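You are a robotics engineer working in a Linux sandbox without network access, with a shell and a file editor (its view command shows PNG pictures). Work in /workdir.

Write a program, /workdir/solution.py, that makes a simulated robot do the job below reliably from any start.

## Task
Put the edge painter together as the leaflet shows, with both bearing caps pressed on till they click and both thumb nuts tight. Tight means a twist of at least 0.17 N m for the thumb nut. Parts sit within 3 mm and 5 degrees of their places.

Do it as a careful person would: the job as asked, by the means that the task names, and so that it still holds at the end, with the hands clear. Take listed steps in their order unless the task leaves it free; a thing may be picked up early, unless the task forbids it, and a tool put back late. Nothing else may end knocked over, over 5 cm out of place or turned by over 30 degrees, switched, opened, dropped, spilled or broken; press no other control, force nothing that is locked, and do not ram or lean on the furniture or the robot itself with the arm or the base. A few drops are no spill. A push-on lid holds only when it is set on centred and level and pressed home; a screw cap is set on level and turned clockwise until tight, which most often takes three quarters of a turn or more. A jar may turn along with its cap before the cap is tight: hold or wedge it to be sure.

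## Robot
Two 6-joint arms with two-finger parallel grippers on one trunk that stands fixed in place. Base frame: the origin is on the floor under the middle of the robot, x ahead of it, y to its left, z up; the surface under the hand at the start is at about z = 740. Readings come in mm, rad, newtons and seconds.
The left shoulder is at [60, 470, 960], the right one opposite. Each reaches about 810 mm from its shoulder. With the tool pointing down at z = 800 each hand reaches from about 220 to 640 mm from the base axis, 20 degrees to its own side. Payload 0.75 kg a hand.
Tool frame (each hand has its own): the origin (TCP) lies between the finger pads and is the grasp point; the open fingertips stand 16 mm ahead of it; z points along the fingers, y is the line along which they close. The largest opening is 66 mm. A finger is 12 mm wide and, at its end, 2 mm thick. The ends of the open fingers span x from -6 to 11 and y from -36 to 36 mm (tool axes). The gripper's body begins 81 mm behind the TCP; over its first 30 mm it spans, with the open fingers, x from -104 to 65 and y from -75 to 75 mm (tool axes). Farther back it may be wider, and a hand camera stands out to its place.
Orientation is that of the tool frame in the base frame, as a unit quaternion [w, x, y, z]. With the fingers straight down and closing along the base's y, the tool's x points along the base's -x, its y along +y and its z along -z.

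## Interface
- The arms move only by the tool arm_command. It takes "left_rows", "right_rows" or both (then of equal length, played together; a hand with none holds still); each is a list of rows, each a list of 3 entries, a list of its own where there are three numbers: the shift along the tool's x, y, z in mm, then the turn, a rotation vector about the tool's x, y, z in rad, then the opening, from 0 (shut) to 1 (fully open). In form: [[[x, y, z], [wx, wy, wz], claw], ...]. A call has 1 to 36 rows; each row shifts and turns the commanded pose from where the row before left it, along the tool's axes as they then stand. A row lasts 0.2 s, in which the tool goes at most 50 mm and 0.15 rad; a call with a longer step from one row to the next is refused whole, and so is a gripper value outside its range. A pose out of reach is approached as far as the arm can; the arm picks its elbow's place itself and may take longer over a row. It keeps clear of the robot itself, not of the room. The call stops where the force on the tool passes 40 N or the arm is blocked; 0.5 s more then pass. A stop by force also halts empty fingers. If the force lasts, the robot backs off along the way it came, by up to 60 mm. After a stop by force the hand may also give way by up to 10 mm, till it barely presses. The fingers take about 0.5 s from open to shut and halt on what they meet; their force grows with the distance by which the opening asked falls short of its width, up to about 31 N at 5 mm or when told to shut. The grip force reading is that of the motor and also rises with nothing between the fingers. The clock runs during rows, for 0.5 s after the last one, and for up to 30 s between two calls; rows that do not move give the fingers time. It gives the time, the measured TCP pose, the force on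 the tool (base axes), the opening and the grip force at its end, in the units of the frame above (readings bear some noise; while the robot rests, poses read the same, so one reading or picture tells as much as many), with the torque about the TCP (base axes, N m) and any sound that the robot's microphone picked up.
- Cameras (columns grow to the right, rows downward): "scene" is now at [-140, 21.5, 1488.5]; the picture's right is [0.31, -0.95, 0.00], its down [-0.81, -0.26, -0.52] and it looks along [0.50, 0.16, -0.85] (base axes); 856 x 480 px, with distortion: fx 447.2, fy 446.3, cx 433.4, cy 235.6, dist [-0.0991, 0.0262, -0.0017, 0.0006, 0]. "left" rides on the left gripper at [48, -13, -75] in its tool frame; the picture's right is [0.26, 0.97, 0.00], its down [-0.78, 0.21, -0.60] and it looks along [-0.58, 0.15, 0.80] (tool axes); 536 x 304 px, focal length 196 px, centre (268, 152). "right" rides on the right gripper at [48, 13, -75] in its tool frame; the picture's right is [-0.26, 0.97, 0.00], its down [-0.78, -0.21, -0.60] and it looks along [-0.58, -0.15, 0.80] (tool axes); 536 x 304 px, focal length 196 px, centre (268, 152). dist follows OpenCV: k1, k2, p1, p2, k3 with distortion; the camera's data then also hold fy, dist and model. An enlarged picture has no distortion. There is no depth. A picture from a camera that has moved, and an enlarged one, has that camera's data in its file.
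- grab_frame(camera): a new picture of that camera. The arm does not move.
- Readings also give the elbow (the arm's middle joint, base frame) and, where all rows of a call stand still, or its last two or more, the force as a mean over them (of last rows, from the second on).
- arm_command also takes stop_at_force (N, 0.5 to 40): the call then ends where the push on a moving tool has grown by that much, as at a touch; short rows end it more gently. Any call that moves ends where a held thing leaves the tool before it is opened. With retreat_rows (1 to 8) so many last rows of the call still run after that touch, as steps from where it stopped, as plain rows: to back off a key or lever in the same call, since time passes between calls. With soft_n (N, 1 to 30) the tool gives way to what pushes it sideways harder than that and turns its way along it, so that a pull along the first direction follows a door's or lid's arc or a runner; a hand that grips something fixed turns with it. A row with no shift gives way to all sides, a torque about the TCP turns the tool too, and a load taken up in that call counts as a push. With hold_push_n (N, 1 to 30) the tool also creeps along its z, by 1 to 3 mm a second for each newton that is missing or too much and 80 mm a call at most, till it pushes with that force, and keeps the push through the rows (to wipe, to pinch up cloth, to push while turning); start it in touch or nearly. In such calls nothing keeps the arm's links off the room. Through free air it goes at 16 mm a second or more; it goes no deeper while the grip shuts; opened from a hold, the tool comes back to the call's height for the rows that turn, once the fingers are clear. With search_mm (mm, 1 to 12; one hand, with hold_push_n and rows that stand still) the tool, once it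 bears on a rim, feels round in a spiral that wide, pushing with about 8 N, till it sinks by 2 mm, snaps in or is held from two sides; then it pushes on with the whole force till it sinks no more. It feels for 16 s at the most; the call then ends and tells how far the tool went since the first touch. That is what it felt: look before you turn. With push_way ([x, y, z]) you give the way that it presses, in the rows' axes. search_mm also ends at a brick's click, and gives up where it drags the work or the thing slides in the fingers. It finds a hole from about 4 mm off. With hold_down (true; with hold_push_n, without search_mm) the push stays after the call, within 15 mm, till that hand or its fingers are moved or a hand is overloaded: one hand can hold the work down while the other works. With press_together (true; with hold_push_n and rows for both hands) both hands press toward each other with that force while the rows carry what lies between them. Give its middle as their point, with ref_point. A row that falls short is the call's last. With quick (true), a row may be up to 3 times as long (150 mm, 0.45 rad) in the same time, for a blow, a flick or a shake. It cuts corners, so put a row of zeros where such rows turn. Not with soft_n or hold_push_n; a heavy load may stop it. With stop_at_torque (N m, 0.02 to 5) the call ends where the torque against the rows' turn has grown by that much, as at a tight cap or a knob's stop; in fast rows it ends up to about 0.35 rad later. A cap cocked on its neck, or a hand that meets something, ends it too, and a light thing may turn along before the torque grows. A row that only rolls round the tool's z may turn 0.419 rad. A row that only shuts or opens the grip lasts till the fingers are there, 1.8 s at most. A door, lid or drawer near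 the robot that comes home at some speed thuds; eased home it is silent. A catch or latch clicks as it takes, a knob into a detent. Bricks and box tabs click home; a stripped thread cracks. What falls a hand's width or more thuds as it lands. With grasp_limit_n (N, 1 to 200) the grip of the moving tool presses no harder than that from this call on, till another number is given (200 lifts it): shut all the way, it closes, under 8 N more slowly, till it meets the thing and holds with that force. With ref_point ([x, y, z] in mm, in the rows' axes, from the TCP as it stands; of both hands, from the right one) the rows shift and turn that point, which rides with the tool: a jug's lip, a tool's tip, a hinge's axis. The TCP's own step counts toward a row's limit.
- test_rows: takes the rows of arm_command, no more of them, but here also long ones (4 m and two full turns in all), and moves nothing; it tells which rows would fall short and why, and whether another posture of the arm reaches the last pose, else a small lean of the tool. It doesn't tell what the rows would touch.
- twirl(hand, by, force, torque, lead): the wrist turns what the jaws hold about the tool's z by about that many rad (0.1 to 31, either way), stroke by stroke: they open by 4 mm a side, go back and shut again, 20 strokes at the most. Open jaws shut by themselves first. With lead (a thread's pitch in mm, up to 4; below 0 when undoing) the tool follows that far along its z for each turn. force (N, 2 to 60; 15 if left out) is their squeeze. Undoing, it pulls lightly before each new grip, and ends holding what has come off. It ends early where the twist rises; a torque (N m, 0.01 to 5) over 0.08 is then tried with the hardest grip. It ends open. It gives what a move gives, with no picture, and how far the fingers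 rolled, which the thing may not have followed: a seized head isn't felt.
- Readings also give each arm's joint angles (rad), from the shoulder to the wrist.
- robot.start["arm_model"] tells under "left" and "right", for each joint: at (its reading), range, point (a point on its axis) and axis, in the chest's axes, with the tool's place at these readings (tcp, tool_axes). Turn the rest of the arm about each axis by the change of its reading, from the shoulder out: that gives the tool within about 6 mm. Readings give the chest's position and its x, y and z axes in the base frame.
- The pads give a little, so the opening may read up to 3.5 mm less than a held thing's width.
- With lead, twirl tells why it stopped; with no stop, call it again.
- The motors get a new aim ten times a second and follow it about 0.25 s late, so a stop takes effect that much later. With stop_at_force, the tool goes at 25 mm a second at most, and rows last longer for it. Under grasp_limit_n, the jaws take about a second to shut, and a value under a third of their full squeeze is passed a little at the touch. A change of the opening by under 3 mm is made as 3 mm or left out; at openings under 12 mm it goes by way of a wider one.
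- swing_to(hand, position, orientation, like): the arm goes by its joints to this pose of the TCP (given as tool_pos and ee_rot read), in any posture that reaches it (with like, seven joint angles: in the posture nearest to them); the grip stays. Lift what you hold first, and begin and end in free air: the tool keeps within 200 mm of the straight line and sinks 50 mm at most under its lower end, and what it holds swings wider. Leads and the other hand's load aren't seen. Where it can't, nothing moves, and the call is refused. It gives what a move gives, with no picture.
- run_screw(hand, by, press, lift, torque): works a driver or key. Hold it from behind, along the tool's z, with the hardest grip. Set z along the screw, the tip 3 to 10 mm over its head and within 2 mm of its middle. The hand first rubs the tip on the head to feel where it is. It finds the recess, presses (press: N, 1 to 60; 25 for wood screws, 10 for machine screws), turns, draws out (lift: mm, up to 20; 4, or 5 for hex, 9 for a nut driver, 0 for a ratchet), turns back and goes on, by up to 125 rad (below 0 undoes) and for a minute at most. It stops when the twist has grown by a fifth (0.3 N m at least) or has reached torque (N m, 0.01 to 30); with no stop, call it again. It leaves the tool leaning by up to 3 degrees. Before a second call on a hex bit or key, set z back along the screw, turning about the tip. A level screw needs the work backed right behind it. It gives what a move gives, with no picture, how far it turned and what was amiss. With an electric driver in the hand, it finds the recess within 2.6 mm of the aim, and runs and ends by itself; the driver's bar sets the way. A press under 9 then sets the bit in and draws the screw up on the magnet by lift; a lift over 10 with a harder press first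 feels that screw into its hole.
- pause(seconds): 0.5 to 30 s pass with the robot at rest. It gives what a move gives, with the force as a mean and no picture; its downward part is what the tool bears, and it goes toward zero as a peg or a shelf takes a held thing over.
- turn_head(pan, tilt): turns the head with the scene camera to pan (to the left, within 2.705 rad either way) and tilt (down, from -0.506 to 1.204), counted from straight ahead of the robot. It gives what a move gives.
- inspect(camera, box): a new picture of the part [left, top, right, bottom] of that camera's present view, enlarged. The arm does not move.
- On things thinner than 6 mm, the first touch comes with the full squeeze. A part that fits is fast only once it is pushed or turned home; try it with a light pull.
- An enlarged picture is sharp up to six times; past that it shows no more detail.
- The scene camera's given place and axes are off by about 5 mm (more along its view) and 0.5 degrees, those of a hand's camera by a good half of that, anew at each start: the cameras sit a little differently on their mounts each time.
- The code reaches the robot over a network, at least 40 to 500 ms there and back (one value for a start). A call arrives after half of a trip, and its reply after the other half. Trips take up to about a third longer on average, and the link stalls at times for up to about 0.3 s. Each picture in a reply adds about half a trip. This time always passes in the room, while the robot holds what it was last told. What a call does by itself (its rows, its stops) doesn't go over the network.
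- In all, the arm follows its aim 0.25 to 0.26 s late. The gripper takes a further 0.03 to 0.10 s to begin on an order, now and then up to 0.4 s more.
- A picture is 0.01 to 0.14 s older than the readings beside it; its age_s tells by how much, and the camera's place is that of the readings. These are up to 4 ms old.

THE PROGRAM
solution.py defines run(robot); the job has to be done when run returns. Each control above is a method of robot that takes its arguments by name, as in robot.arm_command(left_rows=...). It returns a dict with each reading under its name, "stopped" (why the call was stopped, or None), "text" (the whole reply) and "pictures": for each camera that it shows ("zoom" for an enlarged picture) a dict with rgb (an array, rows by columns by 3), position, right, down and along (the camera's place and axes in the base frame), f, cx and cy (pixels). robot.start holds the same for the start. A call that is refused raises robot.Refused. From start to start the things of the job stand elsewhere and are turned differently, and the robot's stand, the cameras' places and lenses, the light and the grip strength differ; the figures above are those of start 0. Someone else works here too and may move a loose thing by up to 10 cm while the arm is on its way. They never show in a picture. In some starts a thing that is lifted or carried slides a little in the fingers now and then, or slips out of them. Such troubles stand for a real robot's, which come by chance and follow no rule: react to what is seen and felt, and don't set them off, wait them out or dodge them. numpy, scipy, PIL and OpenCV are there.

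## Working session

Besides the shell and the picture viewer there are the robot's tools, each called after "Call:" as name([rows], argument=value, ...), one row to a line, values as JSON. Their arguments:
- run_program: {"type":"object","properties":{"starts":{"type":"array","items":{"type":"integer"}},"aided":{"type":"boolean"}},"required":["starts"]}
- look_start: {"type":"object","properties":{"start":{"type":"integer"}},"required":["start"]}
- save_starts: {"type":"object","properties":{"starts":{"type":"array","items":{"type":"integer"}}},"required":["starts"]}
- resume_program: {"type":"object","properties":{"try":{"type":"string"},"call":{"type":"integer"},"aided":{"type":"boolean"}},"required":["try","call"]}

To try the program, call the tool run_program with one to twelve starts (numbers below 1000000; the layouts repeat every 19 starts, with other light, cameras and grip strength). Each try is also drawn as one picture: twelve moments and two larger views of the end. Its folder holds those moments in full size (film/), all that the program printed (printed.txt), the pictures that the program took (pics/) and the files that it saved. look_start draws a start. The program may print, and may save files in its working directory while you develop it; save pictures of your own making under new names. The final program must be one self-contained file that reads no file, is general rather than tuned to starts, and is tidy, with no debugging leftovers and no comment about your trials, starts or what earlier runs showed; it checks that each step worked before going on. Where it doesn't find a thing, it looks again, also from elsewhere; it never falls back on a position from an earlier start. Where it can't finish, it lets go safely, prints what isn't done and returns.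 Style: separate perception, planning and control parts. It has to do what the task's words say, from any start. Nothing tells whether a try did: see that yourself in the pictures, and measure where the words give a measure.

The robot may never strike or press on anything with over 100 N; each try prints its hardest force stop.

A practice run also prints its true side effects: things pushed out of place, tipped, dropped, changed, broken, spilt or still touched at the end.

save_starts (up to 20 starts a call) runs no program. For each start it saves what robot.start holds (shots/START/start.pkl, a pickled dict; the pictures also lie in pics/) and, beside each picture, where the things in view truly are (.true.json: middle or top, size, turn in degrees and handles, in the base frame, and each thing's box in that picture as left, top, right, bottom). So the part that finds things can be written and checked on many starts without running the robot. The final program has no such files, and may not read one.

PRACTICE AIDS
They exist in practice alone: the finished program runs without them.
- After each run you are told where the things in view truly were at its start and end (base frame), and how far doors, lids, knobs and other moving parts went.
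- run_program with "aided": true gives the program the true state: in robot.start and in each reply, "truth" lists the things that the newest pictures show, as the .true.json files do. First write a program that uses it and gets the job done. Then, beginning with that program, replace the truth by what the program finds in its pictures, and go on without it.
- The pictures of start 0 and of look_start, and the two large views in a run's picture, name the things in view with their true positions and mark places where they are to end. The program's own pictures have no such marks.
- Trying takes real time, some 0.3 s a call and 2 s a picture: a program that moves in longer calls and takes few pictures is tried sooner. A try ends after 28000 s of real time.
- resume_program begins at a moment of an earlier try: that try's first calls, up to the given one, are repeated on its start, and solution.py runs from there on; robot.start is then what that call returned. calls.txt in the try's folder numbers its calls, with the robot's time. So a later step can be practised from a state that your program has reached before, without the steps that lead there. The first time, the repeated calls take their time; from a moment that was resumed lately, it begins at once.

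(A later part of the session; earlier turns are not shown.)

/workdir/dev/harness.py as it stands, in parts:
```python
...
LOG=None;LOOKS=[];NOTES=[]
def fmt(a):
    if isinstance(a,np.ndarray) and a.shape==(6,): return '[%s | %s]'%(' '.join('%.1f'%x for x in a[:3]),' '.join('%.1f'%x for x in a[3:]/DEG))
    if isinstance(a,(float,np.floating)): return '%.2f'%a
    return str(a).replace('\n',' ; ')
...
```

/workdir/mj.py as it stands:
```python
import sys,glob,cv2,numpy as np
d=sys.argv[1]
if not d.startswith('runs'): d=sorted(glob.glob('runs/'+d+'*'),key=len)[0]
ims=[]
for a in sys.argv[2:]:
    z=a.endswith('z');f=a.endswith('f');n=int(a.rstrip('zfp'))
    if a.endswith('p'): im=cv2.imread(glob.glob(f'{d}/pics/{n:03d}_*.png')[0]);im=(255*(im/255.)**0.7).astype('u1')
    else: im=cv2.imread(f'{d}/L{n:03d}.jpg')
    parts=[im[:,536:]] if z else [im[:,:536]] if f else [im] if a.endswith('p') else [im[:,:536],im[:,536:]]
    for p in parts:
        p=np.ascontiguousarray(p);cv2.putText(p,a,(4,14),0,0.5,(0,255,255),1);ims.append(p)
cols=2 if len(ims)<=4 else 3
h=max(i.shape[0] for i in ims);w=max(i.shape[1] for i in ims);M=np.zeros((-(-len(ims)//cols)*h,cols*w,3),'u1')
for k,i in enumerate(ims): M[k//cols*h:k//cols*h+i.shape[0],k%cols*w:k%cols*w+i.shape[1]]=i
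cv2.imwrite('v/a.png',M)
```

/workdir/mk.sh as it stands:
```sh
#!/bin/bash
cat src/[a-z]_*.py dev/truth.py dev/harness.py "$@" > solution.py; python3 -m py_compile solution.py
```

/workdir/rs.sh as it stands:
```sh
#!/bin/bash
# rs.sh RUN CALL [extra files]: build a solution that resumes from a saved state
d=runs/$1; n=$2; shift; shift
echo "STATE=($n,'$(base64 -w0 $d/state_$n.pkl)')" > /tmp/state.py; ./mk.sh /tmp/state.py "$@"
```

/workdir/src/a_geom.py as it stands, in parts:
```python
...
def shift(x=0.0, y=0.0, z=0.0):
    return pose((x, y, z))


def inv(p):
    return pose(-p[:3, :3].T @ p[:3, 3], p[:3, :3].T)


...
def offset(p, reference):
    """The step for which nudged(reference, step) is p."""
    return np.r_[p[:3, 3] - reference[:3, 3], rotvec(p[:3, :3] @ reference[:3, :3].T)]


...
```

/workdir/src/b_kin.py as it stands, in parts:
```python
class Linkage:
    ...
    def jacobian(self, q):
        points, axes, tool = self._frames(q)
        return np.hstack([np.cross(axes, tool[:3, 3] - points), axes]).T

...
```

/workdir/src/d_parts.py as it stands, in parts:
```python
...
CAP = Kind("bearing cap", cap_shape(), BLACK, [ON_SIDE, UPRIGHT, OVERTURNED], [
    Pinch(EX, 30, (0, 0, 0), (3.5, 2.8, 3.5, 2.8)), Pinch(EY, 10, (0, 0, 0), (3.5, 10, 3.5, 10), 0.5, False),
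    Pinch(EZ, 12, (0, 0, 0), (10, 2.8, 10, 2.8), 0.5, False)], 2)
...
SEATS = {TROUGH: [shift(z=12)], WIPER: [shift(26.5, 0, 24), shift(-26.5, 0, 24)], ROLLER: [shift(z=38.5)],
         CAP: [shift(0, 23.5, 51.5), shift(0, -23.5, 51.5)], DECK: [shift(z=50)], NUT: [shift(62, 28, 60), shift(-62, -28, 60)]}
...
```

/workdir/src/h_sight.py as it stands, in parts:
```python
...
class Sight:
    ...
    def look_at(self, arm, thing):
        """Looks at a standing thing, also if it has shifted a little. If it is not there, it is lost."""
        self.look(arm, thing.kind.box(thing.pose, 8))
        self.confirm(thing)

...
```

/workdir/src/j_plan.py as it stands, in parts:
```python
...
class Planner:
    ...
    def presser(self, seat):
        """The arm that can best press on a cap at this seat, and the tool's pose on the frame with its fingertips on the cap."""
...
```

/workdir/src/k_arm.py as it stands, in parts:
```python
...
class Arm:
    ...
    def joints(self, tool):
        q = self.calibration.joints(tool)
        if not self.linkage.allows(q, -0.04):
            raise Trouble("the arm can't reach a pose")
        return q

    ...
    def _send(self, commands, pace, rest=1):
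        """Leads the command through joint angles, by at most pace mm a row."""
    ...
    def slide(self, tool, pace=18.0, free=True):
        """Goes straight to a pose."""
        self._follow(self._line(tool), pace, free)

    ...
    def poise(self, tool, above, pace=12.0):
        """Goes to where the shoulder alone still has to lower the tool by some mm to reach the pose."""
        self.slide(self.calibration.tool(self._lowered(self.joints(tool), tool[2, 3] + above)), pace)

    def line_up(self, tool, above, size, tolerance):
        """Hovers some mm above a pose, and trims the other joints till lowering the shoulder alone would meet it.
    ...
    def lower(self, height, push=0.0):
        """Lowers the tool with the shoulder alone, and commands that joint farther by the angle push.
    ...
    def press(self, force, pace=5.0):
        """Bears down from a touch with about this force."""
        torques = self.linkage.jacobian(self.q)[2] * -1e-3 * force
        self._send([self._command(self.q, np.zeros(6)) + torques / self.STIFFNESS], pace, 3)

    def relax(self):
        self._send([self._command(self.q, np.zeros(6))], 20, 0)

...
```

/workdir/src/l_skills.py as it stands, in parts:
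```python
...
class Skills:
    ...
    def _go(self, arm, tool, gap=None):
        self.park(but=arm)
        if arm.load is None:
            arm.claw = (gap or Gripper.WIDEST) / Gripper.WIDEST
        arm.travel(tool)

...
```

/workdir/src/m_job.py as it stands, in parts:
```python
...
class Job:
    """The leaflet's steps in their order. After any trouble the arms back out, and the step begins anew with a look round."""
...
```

Call:
run_program(starts=[38,39,40,41,42,43,44,45], aided=true)

```text
start 38: the program ran to its end; ended at 644 s after 434 calls; force stops 1, the hardest at 41 N; side effects: none; picture: runs/032_start38/film.png
truly, at the start (base frame, mm): edge painter frame middle [414.0, 89.0, 772.0], turned -171.0 degrees; paint trough middle [440.0, 307.0, 751.0], turned 124.0 degrees; paint roller middle [354.0, 273.0, 764.0], turned -74.0 degrees; paint wiper middle [287.0, 116.0, 751.0], turned 105.0 degrees; guide deck middle [456.0, -90.0, 748.0], turned -3.0 degrees; bearing cap middle [444.0, -234.0, 745.0], turned 29.0 degrees; bearing cap middle [236.0, 118.0, 745.0], turned -75.0 degrees; thumb nut middle [507.0, -7.0, 747.0], turned -14.0 degrees; thumb nut middle [347.0, -186.0, 747.0], turned -154.0 degrees; roller cradle middle [354.0, 272.0, 754.0], turned -74.0 degrees; oval turn lock middle [395.0, 395.0, 749.0], turned -90.0 degrees; knurled handle nut middle [320.0, 410.0, 748.0], turned -90.0 degrees; knurled handle nut middle [265.0, 410.0, 748.0], turned -90.0 degrees; name card frame middle [480.0, 400.0, 744.0], turned -90.0 degrees; rivet cap middle [320.0, 471.0, 745.0], turned -90.0 degrees; strap keeper middle [385.0, 475.0, 744.0], turned -90.0 degrees
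truly, at the end (base frame, mm): edge painter frame middle [414.0, 89.0, 772.0], turned -171.0 degrees; paint trough middle [414.0, 89.0, 763.0], turned -173.0 degrees; paint roller middle [415.0, 90.0, 779.0], turned -172.0 degrees; paint wiper middle [388.0, 86.0, 775.0], turned 9.0 degrees; guide deck middle [456.0, -90.0, 748.0], turned -3.0 degrees; bearing cap middle [411.0, 113.0, 793.0], turned 9.0 degrees; bearing cap middle [236.0, 118.0, 745.0], turned -75.0 degrees; thumb nut middle [507.0, -7.0, 747.0], turned -14.0 degrees; thumb nut middle [347.0, -186.0, 747.0], turned -154.0 degrees; rivet cap middle [320.0, 471.0, 745.0], turned -90.0 degrees; knurled handle nut middle [320.0, 410.0, 748.0], turned -90.0 degrees; strap keeper middle [385.0, 475.0, 744.0], turned -90.0 degrees; long divider middle [336.0, -590.0, 762.0], turned -90.0 degrees; rivet cap middle [320.0, 523.0, 745.0], turned -90.0 degrees; short divider middle [304.0, -590.0, 762.0], turned -90.0 degrees; rivet cap middle [265.0, 471.0, 745.0], turned -90.0 degrees
Trouble: the bearing cap is not where it was
Trouble: the bearing cap does not click
Trouble: the bearing cap does not click
Trouble: the bearing cap does not click
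Trouble: the bearing cap does not click
Trouble: the bearing cap does not click
Trouble: stopped in row 6 (left hand): the force on the tool passed its limit at 41 N (the readings are from after the stop); the commanded pose is now the measured one
Trouble: the bearing cap does not click
Giving up: too much went wrong with the bearing cap
Not done: bearing cap, bearing cap, deck, thumb nut, thumb nut
calls 434 clock 644 real 381

start 39: the program ran to its end; ended at 1282 s after 790 calls; force stops 0; side effects: none; picture: runs/032_start39/film.png
truly, at the start (base frame, mm): edge painter frame middle [400.0, 95.0, 772.0], turned 173.0 degrees; paint trough middle [498.0, 245.0, 751.0], turned 34.0 degrees; paint roller middle [402.0, 231.0, 764.0], turned -66.0 degrees; paint wiper middle [227.0, 136.0, 751.0], turned -139.0 degrees; guide deck middle [427.0, -96.0, 748.0], turned 54.0 degrees; bearing cap middle [495.0, 179.0, 745.0], turned -14.0 degrees; bearing cap middle [413.0, 336.0, 745.0], turned -74.0 degrees; thumb nut middle [296.0, 241.0, 747.0], turned -138.0 degrees; thumb nut middle [246.0, -114.0, 747.0], turned 77.0 degrees; roller cradle middle [402.0, 231.0, 754.0], turned -66.0 degrees; oval turn lock middle [395.0, 445.0, 749.0], turned -90.0 degrees; knurled handle nut middle [320.0, 460.0, 748.0], turned -90.0 degrees; knurled handle nut middle [265.0, 460.0, 748.0], turned -90.0 degrees; name card frame middle [480.0, 450.0, 744.0], turned -90.0 degrees; edge painter leaflet middle [666.0, 52.0, 873.0], turned -89.0 degrees; rivet cap middle [320.0, 521.0, 745.0], turned -90.0 degrees
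truly, at the end (base frame, mm): edge painter frame middle [402.0, 97.0, 772.0], turned 173.0 degrees; paint roller middle [402.0, 98.0, 779.0], turned -7.0 degrees; paint wiper middle [376.0, 100.0, 775.0], turned -7.0 degrees; guide deck middle [402.0, 97.0, 798.0], turned 173.0 degrees; bearing cap middle [405.0, 121.0, 792.0], turned 173.0 degrees; bearing cap middle [399.0, 74.0, 792.0], turned 173.0 degrees; thumb nut middle [337.0, 77.0, 800.0], turned -32.0 degrees; thumb nut middle [467.0, 118.0, 800.0], turned -86.0 degrees; long divider middle [336.0, -540.0, 762.0], turned -90.0 degrees; short divider middle [304.0, -540.0, 762.0], turned -90.0 degrees; knurled handle nut middle [320.0, 460.0, 748.0], turned -90.0 degrees; short divider middle [272.0, -540.0, 762.0], turned -90.0 degrees; rivet cap middle [320.0, 521.0, 745.0], turned -90.0 degrees; knurled handle nut middle [265.0, 460.0, 748.0], turned -90.0 degrees; oval turn lock middle [395.0, 445.0, 749.0], turned -90.0 degrees; strap keeper middle [385.0, 525.0, 744.0], turned -90.0 degrees
Trouble: the bearing cap is not where it was
The edge painter is put together.
calls 790 clock 1282 real 777

start 40: the program ran to its end; ended at 1259 s after 912 calls; force stops 0; side effects: none; picture: runs/032_start40/film.png
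truly, at the start (base frame, mm): edge painter frame middle [452.0, 70.0, 772.0], turned -166.0 degrees; paint trough middle [615.0, 10.0, 751.0], turned 76.0 degrees; paint roller middle [481.0, 184.0, 764.0], turned -108.0 degrees; paint wiper middle [388.0, -25.0, 751.0], turned 41.0 degrees; guide deck middle [538.0, -220.0, 748.0], turned 74.0 degrees; bearing cap middle [648.0, 116.0, 745.0], turned -170.0 degrees; bearing cap middle [495.0, -51.0, 745.0], turned 68.0 degrees; thumb nut middle [428.0, -109.0, 747.0], turned -104.0 degrees; thumb nut middle [445.0, -182.0, 747.0], turned -18.0 degrees; roller cradle middle [481.0, 183.0, 754.0], turned -108.0 degrees; knurled handle nut middle [365.0, 360.0, 748.0], turned -90.0 degrees; knurled handle nut middle [420.0, 360.0, 748.0], turned -90.0 degrees; oval turn lock middle [495.0, 345.0, 749.0], turned -90.0 degrees; rivet cap middle [365.0, 421.0, 745.0], turned -90.0 degrees; rivet cap middle [420.0, 421.0, 745.0], turned -90.0 degrees; case lid middle [490.0, -400.0, 767.0], turned 0.0 degrees
truly, at the end (base frame, mm): edge painter frame middle [427.0, 75.0, 772.0], turned -162.0 degrees; paint trough middle [427.0, 75.0, 763.0], turned -162.0 degrees; paint roller middle [427.0, 76.0, 779.0], turned -162.0 degrees; guide deck middle [427.0, 76.0, 798.0], turned 18.0 degrees; bearing cap middle [434.0, 53.0, 792.0], turned 18.0 degrees; bearing cap middle [420.0, 97.0, 793.0], turned 18.0 degrees; thumb nut middle [477.0, 121.0, 800.0], turned -66.0 degrees; thumb nut middle [376.0, 29.0, 800.0], turned -48.0 degrees; rivet cap middle [365.0, 473.0, 745.0], turned -90.0 degrees; rivet cap middle [365.0, 421.0, 745.0], turned -90.0 degrees; rivet cap middle [365.0, 525.0, 745.0], turned -90.0 degrees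; rivet cap middle [420.0, 473.0, 745.0], turned -90.0 degrees; knurled handle nut middle [365.0, 360.0, 748.0], turned -90.0 degrees; rivet cap middle [420.0, 421.0, 745.0], turned -90.0 degrees; rivet cap middle [420.0, 525.0, 745.0], turned -90.0 degrees; short divider middle [340.0, -640.0, 762.0], turned -90.0 degrees
Trouble: the bearing cap slipped out of the fingers
Trouble: the bearing cap does not click
Trouble: the deck slipped out of the fingers
The edge painter is put together.
calls 912 clock 1259 real 782

start 41: the program ran to its end; ended at 1289 s after 764 calls; force stops 0; side effects: none; picture: runs/032_start41/film.png
truly, at the start (base frame, mm): edge painter frame middle [418.0, 94.0, 772.0], turned -165.0 degrees; paint trough middle [498.0, 235.0, 751.0], turned 116.0 degrees; paint roller middle [284.0, 235.0, 764.0], turned -89.0 degrees; paint wiper middle [269.0, -97.0, 751.0], turned -131.0 degrees; guide deck middle [432.0, -176.0, 748.0], turned 70.0 degrees; bearing cap middle [287.0, 91.0, 745.0], turned 80.0 degrees; bearing cap middle [342.0, -210.0, 745.0], turned 84.0 degrees; thumb nut middle [456.0, -53.0, 747.0], turned -125.0 degrees; thumb nut middle [323.0, -73.0, 747.0], turned -2.0 degrees; roller cradle middle [284.0, 235.0, 754.0], turned -89.0 degrees; edge painter leaflet middle [682.0, 54.0, 873.0], turned -100.0 degrees; oval turn lock middle [395.0, 395.0, 749.0], turned -90.0 degrees; name card frame middle [480.0, 400.0, 744.0], turned -90.0 degrees; knurled handle nut middle [320.0, 410.0, 748.0], turned -90.0 degrees; case lid middle [390.0, -350.0, 767.0], turned 0.0 degrees; knurled handle nut middle [265.0, 410.0, 748.0], turned -90.0 degrees
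truly, at the end (base frame, mm): edge painter frame middle [422.0, 94.0, 772.0], turned -167.0 degrees; paint trough middle [422.0, 93.0, 763.0], turned 12.0 degrees; paint roller middle [422.0, 94.0, 779.0], turned -167.0 degrees; paint wiper middle [396.0, 87.0, 775.0], turned -167.0 degrees; guide deck middle [422.0, 94.0, 798.0], turned 13.0 degrees; bearing cap middle [427.0, 71.0, 792.0], turned -169.0 degrees; bearing cap middle [417.0, 116.0, 792.0], turned -167.0 degrees; thumb nut middle [368.0, 53.0, 800.0], turned -163.0 degrees; thumb nut middle [477.0, 134.0, 800.0], turned 5.0 degrees; rivet cap middle [320.0, 471.0, 745.0], turned -90.0 degrees; knurled handle nut middle [320.0, 410.0, 748.0], turned -90.0 degrees; rivet cap middle [320.0, 523.0, 745.0], turned -90.0 degrees; strap keeper middle [385.0, 475.0, 744.0], turned -90.0 degrees; rivet cap middle [265.0, 471.0, 745.0], turned -90.0 degrees; long divider middle [336.0, -590.0, 762.0], turned -90.0 degrees; short divider middle [304.0, -590.0, 762.0], turned -90.0 degrees
The edge painter is put together.
calls 764 clock 1289 real 764

start 42: the program ran to its end; ended at 1132 s after 697 calls; force stops 0; side effects: none; picture: runs/032_start42/film.png
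truly, at the start (base frame, mm): edge painter frame middle [360.0, -153.0, 772.0], turned 175.0 degrees; paint trough middle [458.0, -35.0, 751.0], turned -133.0 degrees; paint roller middle [294.0, 78.0, 764.0], turned -66.0 degrees; paint wiper middle [335.0, -252.0, 751.0], turned -17.0 degrees; guide deck middle [514.0, -294.0, 748.0], turned 85.0 degrees; bearing cap middle [224.0, -65.0, 745.0], turned -116.0 degrees; bearing cap middle [411.0, 59.0, 745.0], turned 17.0 degrees; thumb nut middle [526.0, -165.0, 747.0], turned 116.0 degrees; thumb nut middle [485.0, 61.0, 747.0], turned 37.0 degrees; roller cradle middle [294.0, 77.0, 754.0], turned -66.0 degrees; oval turn lock middle [395.0, 245.0, 749.0], turned -90.0 degrees; knurled handle nut middle [320.0, 260.0, 748.0], turned -90.0 degrees; knurled handle nut middle [265.0, 260.0, 748.0], turned -90.0 degrees; name card frame middle [480.0, 250.0, 744.0], turned -90.0 degrees; rivet cap middle [320.0, 321.0, 745.0], turned -90.0 degrees; strap keeper middle [385.0, 325.0, 744.0], turned -90.0 degrees
truly, at the end (base frame, mm): edge painter frame middle [361.0, -157.0, 772.0], turned 175.0 degrees; paint trough middle [361.0, -157.0, 763.0], turned -5.0 degrees; paint roller middle [361.0, -157.0, 779.0], turned -5.0 degrees; paint wiper middle [387.0, -160.0, 775.0], turned -6.0 degrees; guide deck middle [361.0, -157.0, 798.0], turned 175.0 degrees; bearing cap middle [363.0, -134.0, 792.0], turned -5.0 degrees; bearing cap middle [359.0, -181.0, 792.0], turned -5.0 degrees; thumb nut middle [425.0, -135.0, 800.0], turned -156.0 degrees; thumb nut middle [296.0, -180.0, 800.0], turned 148.0 degrees; case lid middle [390.0, -500.0, 767.0], turned 0.0 degrees; rivet cap middle [320.0, 425.0, 745.0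], turned -90.0 degrees; rivet cap middle [265.0, 425.0, 745.0], turned -90.0 degrees; strap keeper middle [385.0, 405.0, 744.0], turned -90.0 degrees; rivet cap middle [320.0, 373.0, 745.0], turned -90.0 degrees; rivet cap middle [265.0, 373.0, 745.0], turned -90.0 degrees; rolled handle middle [250.0, 620.0, 765.0], turned -90.0 degrees
Trouble: the wiper is not where it was
The edge painter is put together.
calls 697 clock 1132 real 705

start 43: the program ran to its end; ended at 1165 s after 795 calls; force stops 0; side effects: none; picture: runs/032_start43/film.png
truly, at the start (base frame, mm): edge painter frame middle [420.0, 11.0, 772.0], turned -170.0 degrees; paint trough middle [315.0, 189.0, 751.0], turned -17.0 degrees; paint roller middle [445.0, 188.0, 764.0], turned -104.0 degrees; paint wiper middle [540.0, 154.0, 751.0], turned 135.0 degrees; guide deck middle [394.0, -147.0, 748.0], turned -152.0 degrees; bearing cap middle [247.0, 142.0, 745.0], turned -113.0 degrees; bearing cap middle [548.0, -71.0, 745.0], turned -169.0 degrees; thumb nut middle [374.0, 95.0, 747.0], turned -84.0 degrees; thumb nut middle [259.0, 58.0, 747.0], turned 8.0 degrees; roller cradle middle [444.0, 187.0, 754.0], turned -104.0 degrees; oval turn lock middle [395.0, 345.0, 749.0], turned -90.0 degrees; name card frame middle [480.0, 350.0, 744.0], turned -90.0 degrees; knurled handle nut middle [320.0, 360.0, 748.0], turned -90.0 degrees; knurled handle nut middle [265.0, 360.0, 748.0], turned -90.0 degrees; strap keeper middle [385.0, 425.0, 744.0], turned -90.0 degrees; rivet cap middle [320.0, 421.0, 745.0], turned -90.0 degrees
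truly, at the end (base frame, mm): edge painter frame middle [354.0, -1.0, 772.0], turned -165.0 degrees; paint trough middle [354.0, -1.0, 763.0], turned -165.0 degrees; paint roller middle [355.0, -1.0, 779.0], turned -165.0 degrees; guide deck middle [354.0, -1.0, 798.0], turned 15.0 degrees; bearing cap middle [348.0, 22.0, 792.0], turned 15.0 degrees; bearing cap middle [360.0, -24.0, 792.0], turned -165.0 degrees; thumb nut middle [301.0, -44.0, 800.0], turned -55.0 degrees; thumb nut middle [407.0, 42.0, 800.0], turned 27.0 degrees; case lid middle [390.0, -400.0, 767.0], turned 0.0 degrees; rivet cap middle [320.0, 473.0, 745.0], turned -90.0 degrees; rivet cap middle [320.0, 421.0, 745.0], turned -90.0 degrees; rivet cap middle [320.0, 525.0, 745.0], turned -90.0 degrees; strap keeper middle [385.0, 505.0, 744.0], turned -90.0 degrees; strap keeper middle [385.0, 425.0, 744.0], turned -90.0 degrees; rivet cap middle [265.0, 473.0, 745.0], turned -90.0 degrees; rivet cap middle [265.0, 421.0, 745.0], turned -90.0 degrees
Trouble: the trough is not where it was
The edge painter is put together.
calls 795 clock 1165 real 717

start 44: the program ran to its end; ended at 1041 s after 781 calls; force stops 0; side effects: none; picture: runs/032_start44/film.png
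truly, at the start (base frame, mm): edge painter frame middle [433.0, 16.0, 772.0], turned 91.0 degrees; paint trough middle [544.0, 237.0, 751.0], turned -132.0 degrees; paint roller middle [407.0, 181.0, 764.0], turned -98.0 degrees; paint wiper middle [514.0, 166.0, 751.0], turned 123.0 degrees; guide deck middle [360.0, -209.0, 748.0], turned 105.0 degrees; bearing cap middle [261.0, -119.0, 745.0], turned -143.0 degrees; bearing cap middle [546.0, -6.0, 745.0], turned -11.0 degrees; thumb nut middle [478.0, -128.0, 747.0], turned 90.0 degrees; thumb nut middle [226.0, -43.0, 747.0], turned 121.0 degrees; roller cradle middle [407.0, 181.0, 754.0], turned -98.0 degrees; oval turn lock middle [395.0, 345.0, 749.0], turned -90.0 degrees; knurled handle nut middle [320.0, 360.0, 748.0], turned -90.0 degrees; case lid middle [390.0, -400.0, 767.0], turned 0.0 degrees; knurled handle nut middle [265.0, 360.0, 748.0], turned -90.0 degrees; name card frame middle [480.0, 350.0, 744.0], turned -90.0 degrees; rivet cap middle [320.0, 421.0, 745.0], turned -90.0 degrees
truly, at the end (base frame, mm): edge painter frame middle [338.0, 11.0, 772.0], turned 90.0 degrees; paint trough middle [338.0, 11.0, 763.0], turned -90.0 degrees; paint roller middle [339.0, 11.0, 779.0], turned 91.0 degrees; paint wiper middle [338.0, 37.0, 775.0], turned 90.0 degrees; guide deck middle [338.0, 11.0, 798.0], turned -90.0 degrees; bearing cap middle [315.0, 11.0, 792.0], turned -88.0 degrees; bearing cap middle [362.0, 11.0, 792.0], turned 90.0 degrees; thumb nut middle [367.0, -51.0, 800.0], turned 116.0 degrees; thumb nut middle [310.0, 73.0, 800.0], turned 161.0 degrees; case lid middle [390.0, -400.0, 767.0], turned 0.0 degrees; rivet cap middle [320.0, 473.0, 745.0], turned -90.0 degrees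; rivet cap middle [320.0, 421.0, 745.0], turned -90.0 degrees; strap keeper middle [385.0, 425.0, 744.0], turned -90.0 degrees; strap keeper middle [385.0, 505.0, 744.0], turned -90.0 degrees; rivet cap middle [320.0, 525.0, 745.0], turned -90.0 degrees; rivet cap middle [265.0, 473.0, 745.0], turned -90.0 degrees
Trouble: the thumb nut slipped out of the fingers
The edge painter is put together.
calls 781 clock 1041 real 687

start 45: the program ran to its end; ended at 1409 s after 777 calls; force stops 0; side effects: none; picture: runs/032_start45/film.png
truly, at the start (base frame, mm): edge painter frame middle [379.0, 19.0, 772.0], turned 56.0 degrees; paint trough middle [407.0, 226.0, 751.0], turned 134.0 degrees; paint roller middle [295.0, 156.0, 764.0], turned -85.0 degrees; paint wiper middle [489.0, 166.0, 751.0], turned -18.0 degrees; guide deck middle [440.0, -233.0, 748.0], turned 102.0 degrees; bearing cap middle [527.0, -47.0, 745.0], turned 76.0 degrees; bearing cap middle [490.0, -95.0, 745.0], turned -155.0 degrees; thumb nut middle [355.0, -293.0, 747.0], turned 134.0 degrees; thumb nut middle [289.0, -124.0, 747.0], turned -167.0 degrees; roller cradle middle [295.0, 155.0, 754.0], turned -85.0 degrees; case lid middle [390.0, -400.0, 767.0], turned 0.0 degrees; oval turn lock middle [395.0, 345.0, 749.0], turned -90.0 degrees; knurled handle nut middle [320.0, 360.0, 748.0], turned -90.0 degrees; knurled handle nut middle [265.0, 360.0, 748.0], turned -90.0 degrees; name card frame middle [480.0, 350.0, 744.0], turned -90.0 degrees; edge painter leaflet middle [712.0, 22.0, 873.0], turned -87.0 degrees
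truly, at the end (base frame, mm): edge painter frame middle [355.0, 15.0, 772.0], turned 54.0 degrees; paint trough middle [355.0, 16.0, 763.0], turned 54.0 degrees; paint roller middle [355.0, 15.0, 779.0], turned 53.0 degrees; guide deck middle [355.0, 16.0, 798.0], turned 54.0 degrees; bearing cap middle [374.0, 2.0, 792.0], turned 53.0 degrees; bearing cap middle [336.0, 29.0, 792.0], turned 53.0 degrees; thumb nut middle [341.0, -51.0, 800.0], turned 116.0 degrees; thumb nut middle [369.0, 82.0, 800.0], turned -116.0 degrees; case lid middle [390.0, -400.0, 767.0], turned 0.0 degrees; rivet cap middle [320.0, 473.0, 745.0], turned -90.0 degrees; rivet cap middle [320.0, 525.0, 745.0], turned -90.0 degrees; rivet cap middle [320.0, 421.0, 745.0], turned -90.0 degrees; rivet cap middle [265.0, 473.0, 745.0], turned -90.0 degrees; strap keeper middle [385.0, 505.0, 744.0], turned -90.0 degrees; strap keeper middle [385.0, 425.0, 744.0], turned -90.0 degrees; rivet cap middle [265.0, 525.0, 745.0], turned -90.0 degrees
The edge painter is put together.
calls 777 clock 1409 real 798
```

```bash
cd /workdir && grep -E "press|seated bear|lowered bear|MOVE bear" runs/032_start38/notes.txt | cut -c1-100 | head -22; echo; grep -E "press|seated bear|lowered bear|MOVE bear|TROUB" runs/032_start40/notes.txt | cut -c1-100 | tail -24; echo; grep -E "press" runs/032_start{39,41,42,43,44,45}/notes.txt | cut -d: -f2- | cut -c1-60 | paste - - | head -20
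```

```text
171 MOVE bearing cap right w30 lean 0>0 skew 0 [ 441. -228.] -> [ 277. -135.] 
187 MOVE bearing cap right w30 lean 0>0 skew 0 [ 436. -129.] -> [ 297. -135.] 
212 MOVE bearing cap left w30 lean 37>52 skew 0 [ 297. -133.] -> [395. 205.] 
239 MOVE bearing cap left w30 lean 7>7 skew 0 [396. 207.] -> [407. 118.] seat
260 lowered bearing cap [-0.7 -0.5 -3.4 | 0.3 0.1 0.0]
262 lowered bearing cap [-0.6 -1.0 0.1 | 0.3 0.2 0.0]
267 seated bearing cap [0.2 -0.4 0.1 | 0.7 -0.2 0.2] 0.80 250
275 pressing 14 [0.2 -0.6 2.8 | -0.2 0.1 -0.1]
276 pressing 22 [0.3 -0.4 2.8 | -0.4 0.2 -0.1]
277 pressing 30 [0.5 -0.5 2.7 | -0.4 0.2 -0.1]
278 pressed False [0.6 -0.3 2.6 | -0.6 0.4 0.0]
292 seated bearing cap [-0.1 0.1 0.7 | 1.9 0.7 0.4] 0.80 318
304 pressing 14 [-0.2 -0.5 2.5 | -0.2 0.5 0.0]
305 pressing 22 [-0.2 -0.4 2.6 | -0.2 0.5 0.0]
306 pressing 30 [-0.1 -0.4 2.5 | -0.2 0.5 0.0]
307 pressed False [0.1 -0.3 2.5 | -0.4 0.7 0.1]
320 seated bearing cap [-0.2 -0.1 0.3 | 1.4 0.3 0.6] 0.81 318
329 pressing 14 [-0.3 -0.5 2.9 | -0.1 0.2 -0.2]
330 pressing 22 [-0.4 -0.3 2.9 | -0.1 0.3 -0.1]
331 pressing 30 [-0.2 -0.3 2.9 | -0.1 0.3 -0.1]
332 pressed False [-0.2 -0.2 2.9 | -0.1 0.3 -0.1]
344 seated bearing cap [-0.1 0.2 -0.0 | 0.7 0.4 0.1] 0.85 276

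347 lowered bearing cap [-0.3 0.3 -4.3 | -0.2 0.2 0.2]
349 lowered bearing cap [-0.3 0.7 -1.9 | -0.1 0.2 0.2]
354 seated bearing cap [0.3 -0.5 1.1 | -3.0 0.0 -0.0] 0.74 270
365 pressing 14 [-0.3 -2.6 2.4 | -0.6 -0.1 0.1]
366 pressing 22 [-0.3 -2.5 2.3 | -0.6 -0.1 0.1]
367 pressing 30 [-0.2 -2.5 2.2 | -0.7 -0.2 0.1]
368 pressed False [-0.0 -2.4 2.0 | -0.7 -0.2 0.1]
370 TROUBLE the bearing cap does not click
381 seated bearing cap [0.1 -0.6 -0.1 | 2.5 0.7 -0.3] 0.75 318
391 pressing 14 [0.7 -0.6 2.4 | -0.1 -0.2 -0.0]
392 pressing 22 [0.9 -0.6 2.3 | 0.0 -0.3 -0.1]
393 pressing 30 [1.1 -0.5 2.1 | -0.0 -0.3 -0.0]
394 pressed False [1.2 -0.5 1.9 | -0.1 -0.4 -0.0]
398 seated bearing cap [0.2 -0.3 0.9 | 0.9 0.6 0.2] 0.82 276
409 MOVE bearing cap left w12 lean 37>37 skew -16 [652. 128.] -> [404. 241.] 
433 MOVE bearing cap left w30 lean 37>52 skew 0 [403. 245.] -> [384. 201.] 
461 MOVE bearing cap left w30 lean 7>7 skew 0 [383. 201.] -> [435.  67.] seat
488 lowered bearing cap [-1.3 0.0 -1.2 | 0.1 -0.2 -0.2]
491 lowered bearing cap [-0.6 -1.0 -0.0 | 0.3 -0.3 -0.3]
496 seated bearing cap [-0.1 -1.0 0.0 | 0.2 -0.3 -0.4] 0.83 276
505 pressing 14 [0.7 -0.2 2.3 | 0.0 0.1 -0.0]
506 pressed True [0.7 0.1 1.3 | 0.3 0.3 0.0]
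510 seated bearing cap [0.0 -0.5 0.2 | 0.6 0.0 -0.4] 0.83 276
528 TROUBLE the deck slipped out of the fingers

293 pressing 14 [1.0 0.2 2.4 | -0.0 -0.2 -0.1]	294 pressed True [0.9 0.4 1.3 | -0.1 -0.2 -0.2]
397 pressing 14 [0.1 -0.2 1.8 | -0.1 -0.2 -0.1]	398 pressed True [0.1 -0.5 1.0 | -0.1 -0.2 -0.1]
266 pressing 14 [0.7 -1.9 1.8 | -0.0 0.2 0.1]	267 pressed True [0.6 -1.8 0.9 | 0.1 0.2 0.1]
374 pressing 14 [0.0 -0.5 2.5 | -0.1 -0.2 0.2]	375 pressed True [-0.1 -0.4 1.2 | 0.0 -0.2 0.2]
226 pressing 14 [-0.1 0.9 2.1 | 0.2 -0.1 0.1]	227 pressed True [0.1 0.8 1.1 | 0.4 0.1 0.1]
328 pressing 14 [0.2 0.7 2.2 | 0.1 -0.4 0.2]	329 pressed True [0.1 0.9 1.1 | 0.0 -0.4 0.3]
295 pressing 14 [0.1 0.5 2.5 | 0.0 0.1 -0.0]	296 pressed True [0.3 0.7 1.3 | 0.2 0.2 0.0]
420 pressing 14 [-0.5 -0.3 2.3 | -0.3 -0.1 -0.1]	421 pressed True [-0.2 -0.6 1.4 | -0.3 -0.1 0.1]
287 pressing 14 [1.1 -1.5 2.4 | -0.2 -0.3 0.1]	288 pressed True [1.0 -1.6 1.4 | -0.0 -0.2 0.1]
400 pressing 14 [-0.3 -0.5 1.8 | 0.4 -0.2 -0.1]	401 pressed True [-0.2 -0.4 0.8 | 0.3 -0.2 -0.0]
283 pressing 14 [-0.5 -1.4 2.0 | 0.1 0.3 -0.0]	284 pressed True [-0.4 -1.3 0.8 | 0.2 0.4 -0.1]
393 pressing 14 [0.2 -0.3 1.9 | -0.1 -0.1 -0.2]	394 pressed True [0.3 -0.3 0.6 | -0.1 -0.1 -0.2]
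```

```bash
cd /workdir && grep STATE runs/032_start38/notes.txt | tr '\n' ';'; python3 mj.py 032_start38 267z 292z 320z 344z
```

```text
56 STATE trough;73 STATE insert;96 STATE wiper;114 STATE insert;129 STATE roller;145 STATE insert;164 STATE bearing cap;180 STATE bearing cap;252 STATE insert;285 STATE bearing cap;312 STATE bearing cap;337 STATE bearing cap;361 STATE bearing cap;385 STATE bearing cap;407 STATE bearing cap;
```

View /workdir/v/a.png

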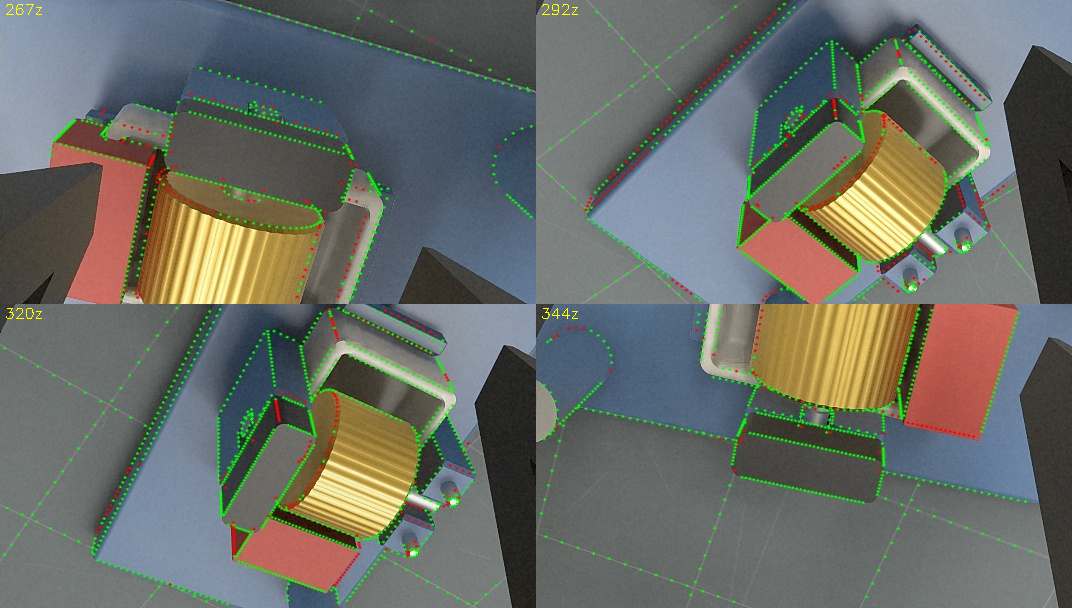

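```bash
cd /workdir && cat > dev/x32.py <<'EOF'
def main(robot):
    job=Job(robot);sk=job.skills;w=job.world;cap=[c for c in w.caps if c.seat is not None][0]
    frame, home = w.frame, shift(z=SEATS[CAP][0][2, 3] - cap.seat[2, 3]) @ cap.seat
    arm, grip = sk.planner.presser(home)
    tool=lambda h: shift(z=h) @ frame.pose @ grip
    sk._go(arm, tool(24), 14);sk.sight.look_at(arm, frame);arm.poise(tool(1.5), 6.0);sk.sight.look_at(arm, frame)
    arm.line_up(tool(1.5), 6.0, 10, 0.9);arm.lower(tool(1.5)[2, 3], arm.LIGHT_PUSH)
    def show(t): r=LOG.log[-1][3];print(t,fmt(offset(inv(frame.pose)@arm.tool(),grip)),r.get(arm.hand+'_mean force'),w.sounds)
    arm.press(16);show('press')
    for rad in (2,3.5,5,7):
        if 'snap' in w.sounds: break
        ang=np.linspace(0,2*np.pi,9);by=np.vstack([np.zeros((3,3)),np.linalg.inv(arm.linkage.jacobian(arm.q)[[0,1,5],3:])]);c=arm.linkage.joints(arm.aim)
        for a in ang[:-1:2]:
            arm._send([c+by@(rad*np.array([np.cos(a),np.sin(a),0]))],40,2);show('rad %.1f'%rad)
            if 'snap' in w.sounds: break
        arm._send([c],40)
    arm.relax();arm.slide(arm.tool() @ shift(z=-35))
EOF
./rs.sh 032_start38 285 dev/x32.py
```

```text
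(no output)
```

Call:
resume_program(try="032_start38", call=285, aided=true)

```text
start 38: the program ran to its end; ended at 449 s after 45 calls; force stops 0; side effects: none; picture: runs/033_start38/film.png
truly, at the start (base frame, mm): edge painter frame middle [414.0, 89.0, 772.0], turned -171.0 degrees; paint trough middle [440.0, 307.0, 751.0], turned 124.0 degrees; paint roller middle [354.0, 273.0, 764.0], turned -74.0 degrees; paint wiper middle [287.0, 116.0, 751.0], turned 105.0 degrees; guide deck middle [456.0, -90.0, 748.0], turned -3.0 degrees; bearing cap middle [444.0, -234.0, 745.0], turned 29.0 degrees; bearing cap middle [236.0, 118.0, 745.0], turned -75.0 degrees; thumb nut middle [507.0, -7.0, 747.0], turned -14.0 degrees; thumb nut middle [347.0, -186.0, 747.0], turned -154.0 degrees; roller cradle middle [354.0, 272.0, 754.0], turned -74.0 degrees; oval turn lock middle [395.0, 395.0, 749.0], turned -90.0 degrees; knurled handle nut middle [320.0, 410.0, 748.0], turned -90.0 degrees; knurled handle nut middle [265.0, 410.0, 748.0], turned -90.0 degrees; name card frame middle [480.0, 400.0, 744.0], turned -90.0 degrees; rivet cap middle [320.0, 471.0, 745.0], turned -90.0 degrees; strap keeper middle [385.0, 475.0, 744.0], turned -90.0 degrees
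truly, at the end (base frame, mm): edge painter frame middle [414.0, 89.0, 772.0], turned -171.0 degrees; paint trough middle [414.0, 89.0, 763.0], turned -173.0 degrees; paint roller middle [415.0, 90.0, 779.0], turned -172.0 degrees; paint wiper middle [388.0, 86.0, 775.0], turned 9.0 degrees; guide deck middle [456.0, -90.0, 748.0], turned -3.0 degrees; bearing cap middle [411.0, 113.0, 793.0], turned 9.0 degrees; bearing cap middle [236.0, 118.0, 745.0], turned -75.0 degrees; thumb nut middle [507.0, -7.0, 747.0], turned -14.0 degrees; thumb nut middle [347.0, -186.0, 747.0], turned -154.0 degrees; roller cradle middle [353.0, 274.0, 754.0], turned -74.0 degrees; long divider middle [336.0, -590.0, 762.0], turned -90.0 degrees; short divider middle [304.0, -590.0, 762.0], turned -90.0 degrees; edge painter leaflet middle [702.0, 30.0, 873.0], turned -95.0 degrees; short divider middle [272.0, -590.0, 762.0], turned -90.0 degrees; case lid middle [390.0, -350.0, 767.0], turned 0.0 degrees; short divider middle [240.0, -590.0, 762.0], turned -90.0 degrees
press [8.6 -10.7 39.2 | -4.2 -1.4 0.2] [2.77, -3.03, -0.78] 
rad 2.0 [10.3 -11.1 39.1 | -4.5 -1.9 0.1] [3.55, -3.41, -0.41] 
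rad 2.0 [9.7 -9.1 39.4 | -3.9 -1.7 0.0] [1.76, -1.13, -1.34] 
rad 2.0 [7.7 -9.4 39.3 | -4.1 -1.2 0.3] [1.78, -1.71, -1.3] 
rad 2.0 [7.9 -11.5 39.6 | -4.7 -1.2 0.3] [2.7, -3.02, -0.52] 
rad 3.5 [10.1 -9.7 39.9 | -4.3 -1.8 -0.1] [0.81, -0.75, -0.87] 
rad 3.5 [9.7 -6.8 39.9 | -3.4 -1.7 0.3] [1.41, -1.52, -1.17] 
rad 3.5 [5.7 -8.7 40.5 | -3.9 -0.5 0.6] [-0.63, 0.23, -1.52] 
rad 3.5 [8.5 -13.1 41.5 | -5.2 -1.3 0.3] [0.91, -0.94, -0.95] 
rad 5.0 [12.1 -10.1 41.7 | -4.3 -2.4 0.1] [0.81, -0.56, -0.7] 
rad 5.0 [10.6 -6.8 41.7 | -3.4 -2.0 -0.1] [1.62, -1.75, -0.56] 
rad 5.0 [4.6 -8.9 42.0 | -4.0 -0.3 0.5] [1.44, -1.25, -0.79] 
rad 5.0 [7.4 -13.5 42.6 | -5.3 -1.1 0.6] [0.13, -0.29, -0.85] 
rad 7.0 [14.6 -11.8 43.2 | -4.9 -3.2 -0.1] [0.89, -1.0, -0.66] 
rad 7.0 [10.6 -4.9 42.6 | -2.9 -2.1 0.4] [1.2, -0.93, -0.84] 
rad 7.0 [3.0 -9.9 42.9 | -4.3 0.1 0.5] [1.13, -0.99, -0.5] 
rad 7.0 [8.2 -17.6 43.9 | -6.5 -1.5 0.6] [2.42, -1.81, -0.2] 
calls 330 clock 449 real 17
```

```bash
cd /workdir && ls && wc -l src/* && cat mk.sh rs.sh && cat dev/x32.py
```

```text
__pycache__
data
dev
mj.py
mk.sh
mont.py
nf.sh
o.sh
old
pics
r.sh
rs.sh
runs
shots
solution.py
src
start0
sub.py
t.sh
tr.sh
v
    98 src/a_geom.py
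    63 src/b_kin.py
   148 src/c_shape.py
   240 src/d_parts.py
   233 src/e_fit.py
    79 src/f_world.py
    67 src/g_calib.py
   128 src/g_find.py
   232 src/h_sight.py
   248 src/j_plan.py
   260 src/k_arm.py
   293 src/l_skills.py
   121 src/m_job.py
  2210 total
#!/bin/bash
cat src/[a-z]_*.py dev/truth.py dev/harness.py "$@" > solution.py; python3 -m py_compile solution.py
#!/bin/bash
# rs.sh RUN CALL [extra files]: build a solution that resumes from a saved state
d=runs/$1; n=$2; shift; shift
echo "STATE=($n,'$(base64 -w0 $d/state_$n.pkl)')" > /tmp/state.py; ./mk.sh /tmp/state.py "$@"
def main(robot):
    job=Job(robot);sk=job.skills;w=job.world;cap=[c for c in w.caps if c.seat is not None][0]
    frame, home = w.frame, shift(z=SEATS[CAP][0][2, 3] - cap.seat[2, 3]) @ cap.seat
    arm, grip = sk.planner.presser(home)
    tool=lambda h: shift(z=h) @ frame.pose @ grip
    sk._go(arm, tool(24), 14);sk.sight.look_at(arm, frame);arm.poise(tool(1.5), 6.0);sk.sight.look_at(arm, frame)
    arm.line_up(tool(1.5), 6.0, 10, 0.9);arm.lower(tool(1.5)[2, 3], arm.LIGHT_PUSH)
    def show(t): r=LOG.log[-1][3];print(t,fmt(offset(inv(frame.pose)@arm.tool(),grip)),r.get(arm.hand+'_mean force'),w.sounds)
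    arm.press(16);show('press')
    for rad in (2,3.5,5,7):
        if 'snap' in w.sounds: break
        ang=np.linspace(0,2*np.pi,9);by=np.vstack([np.zeros((3,3)),np.linalg.inv(arm.linkage.jacobian(arm.q)[[0,1,5],3:])]);c=arm.linkage.joints(arm.aim)
        for a in ang[:-1:2]:
            arm._send([c+by@(rad*np.array([np.cos(a),np.sin(a),0]))],40,2);show('rad %.1f'%rad)
            if 'snap' in w.sounds: break
        arm._send([c],40)
    arm.relax();arm.slide(arm.tool() @ shift(z=-35))
```

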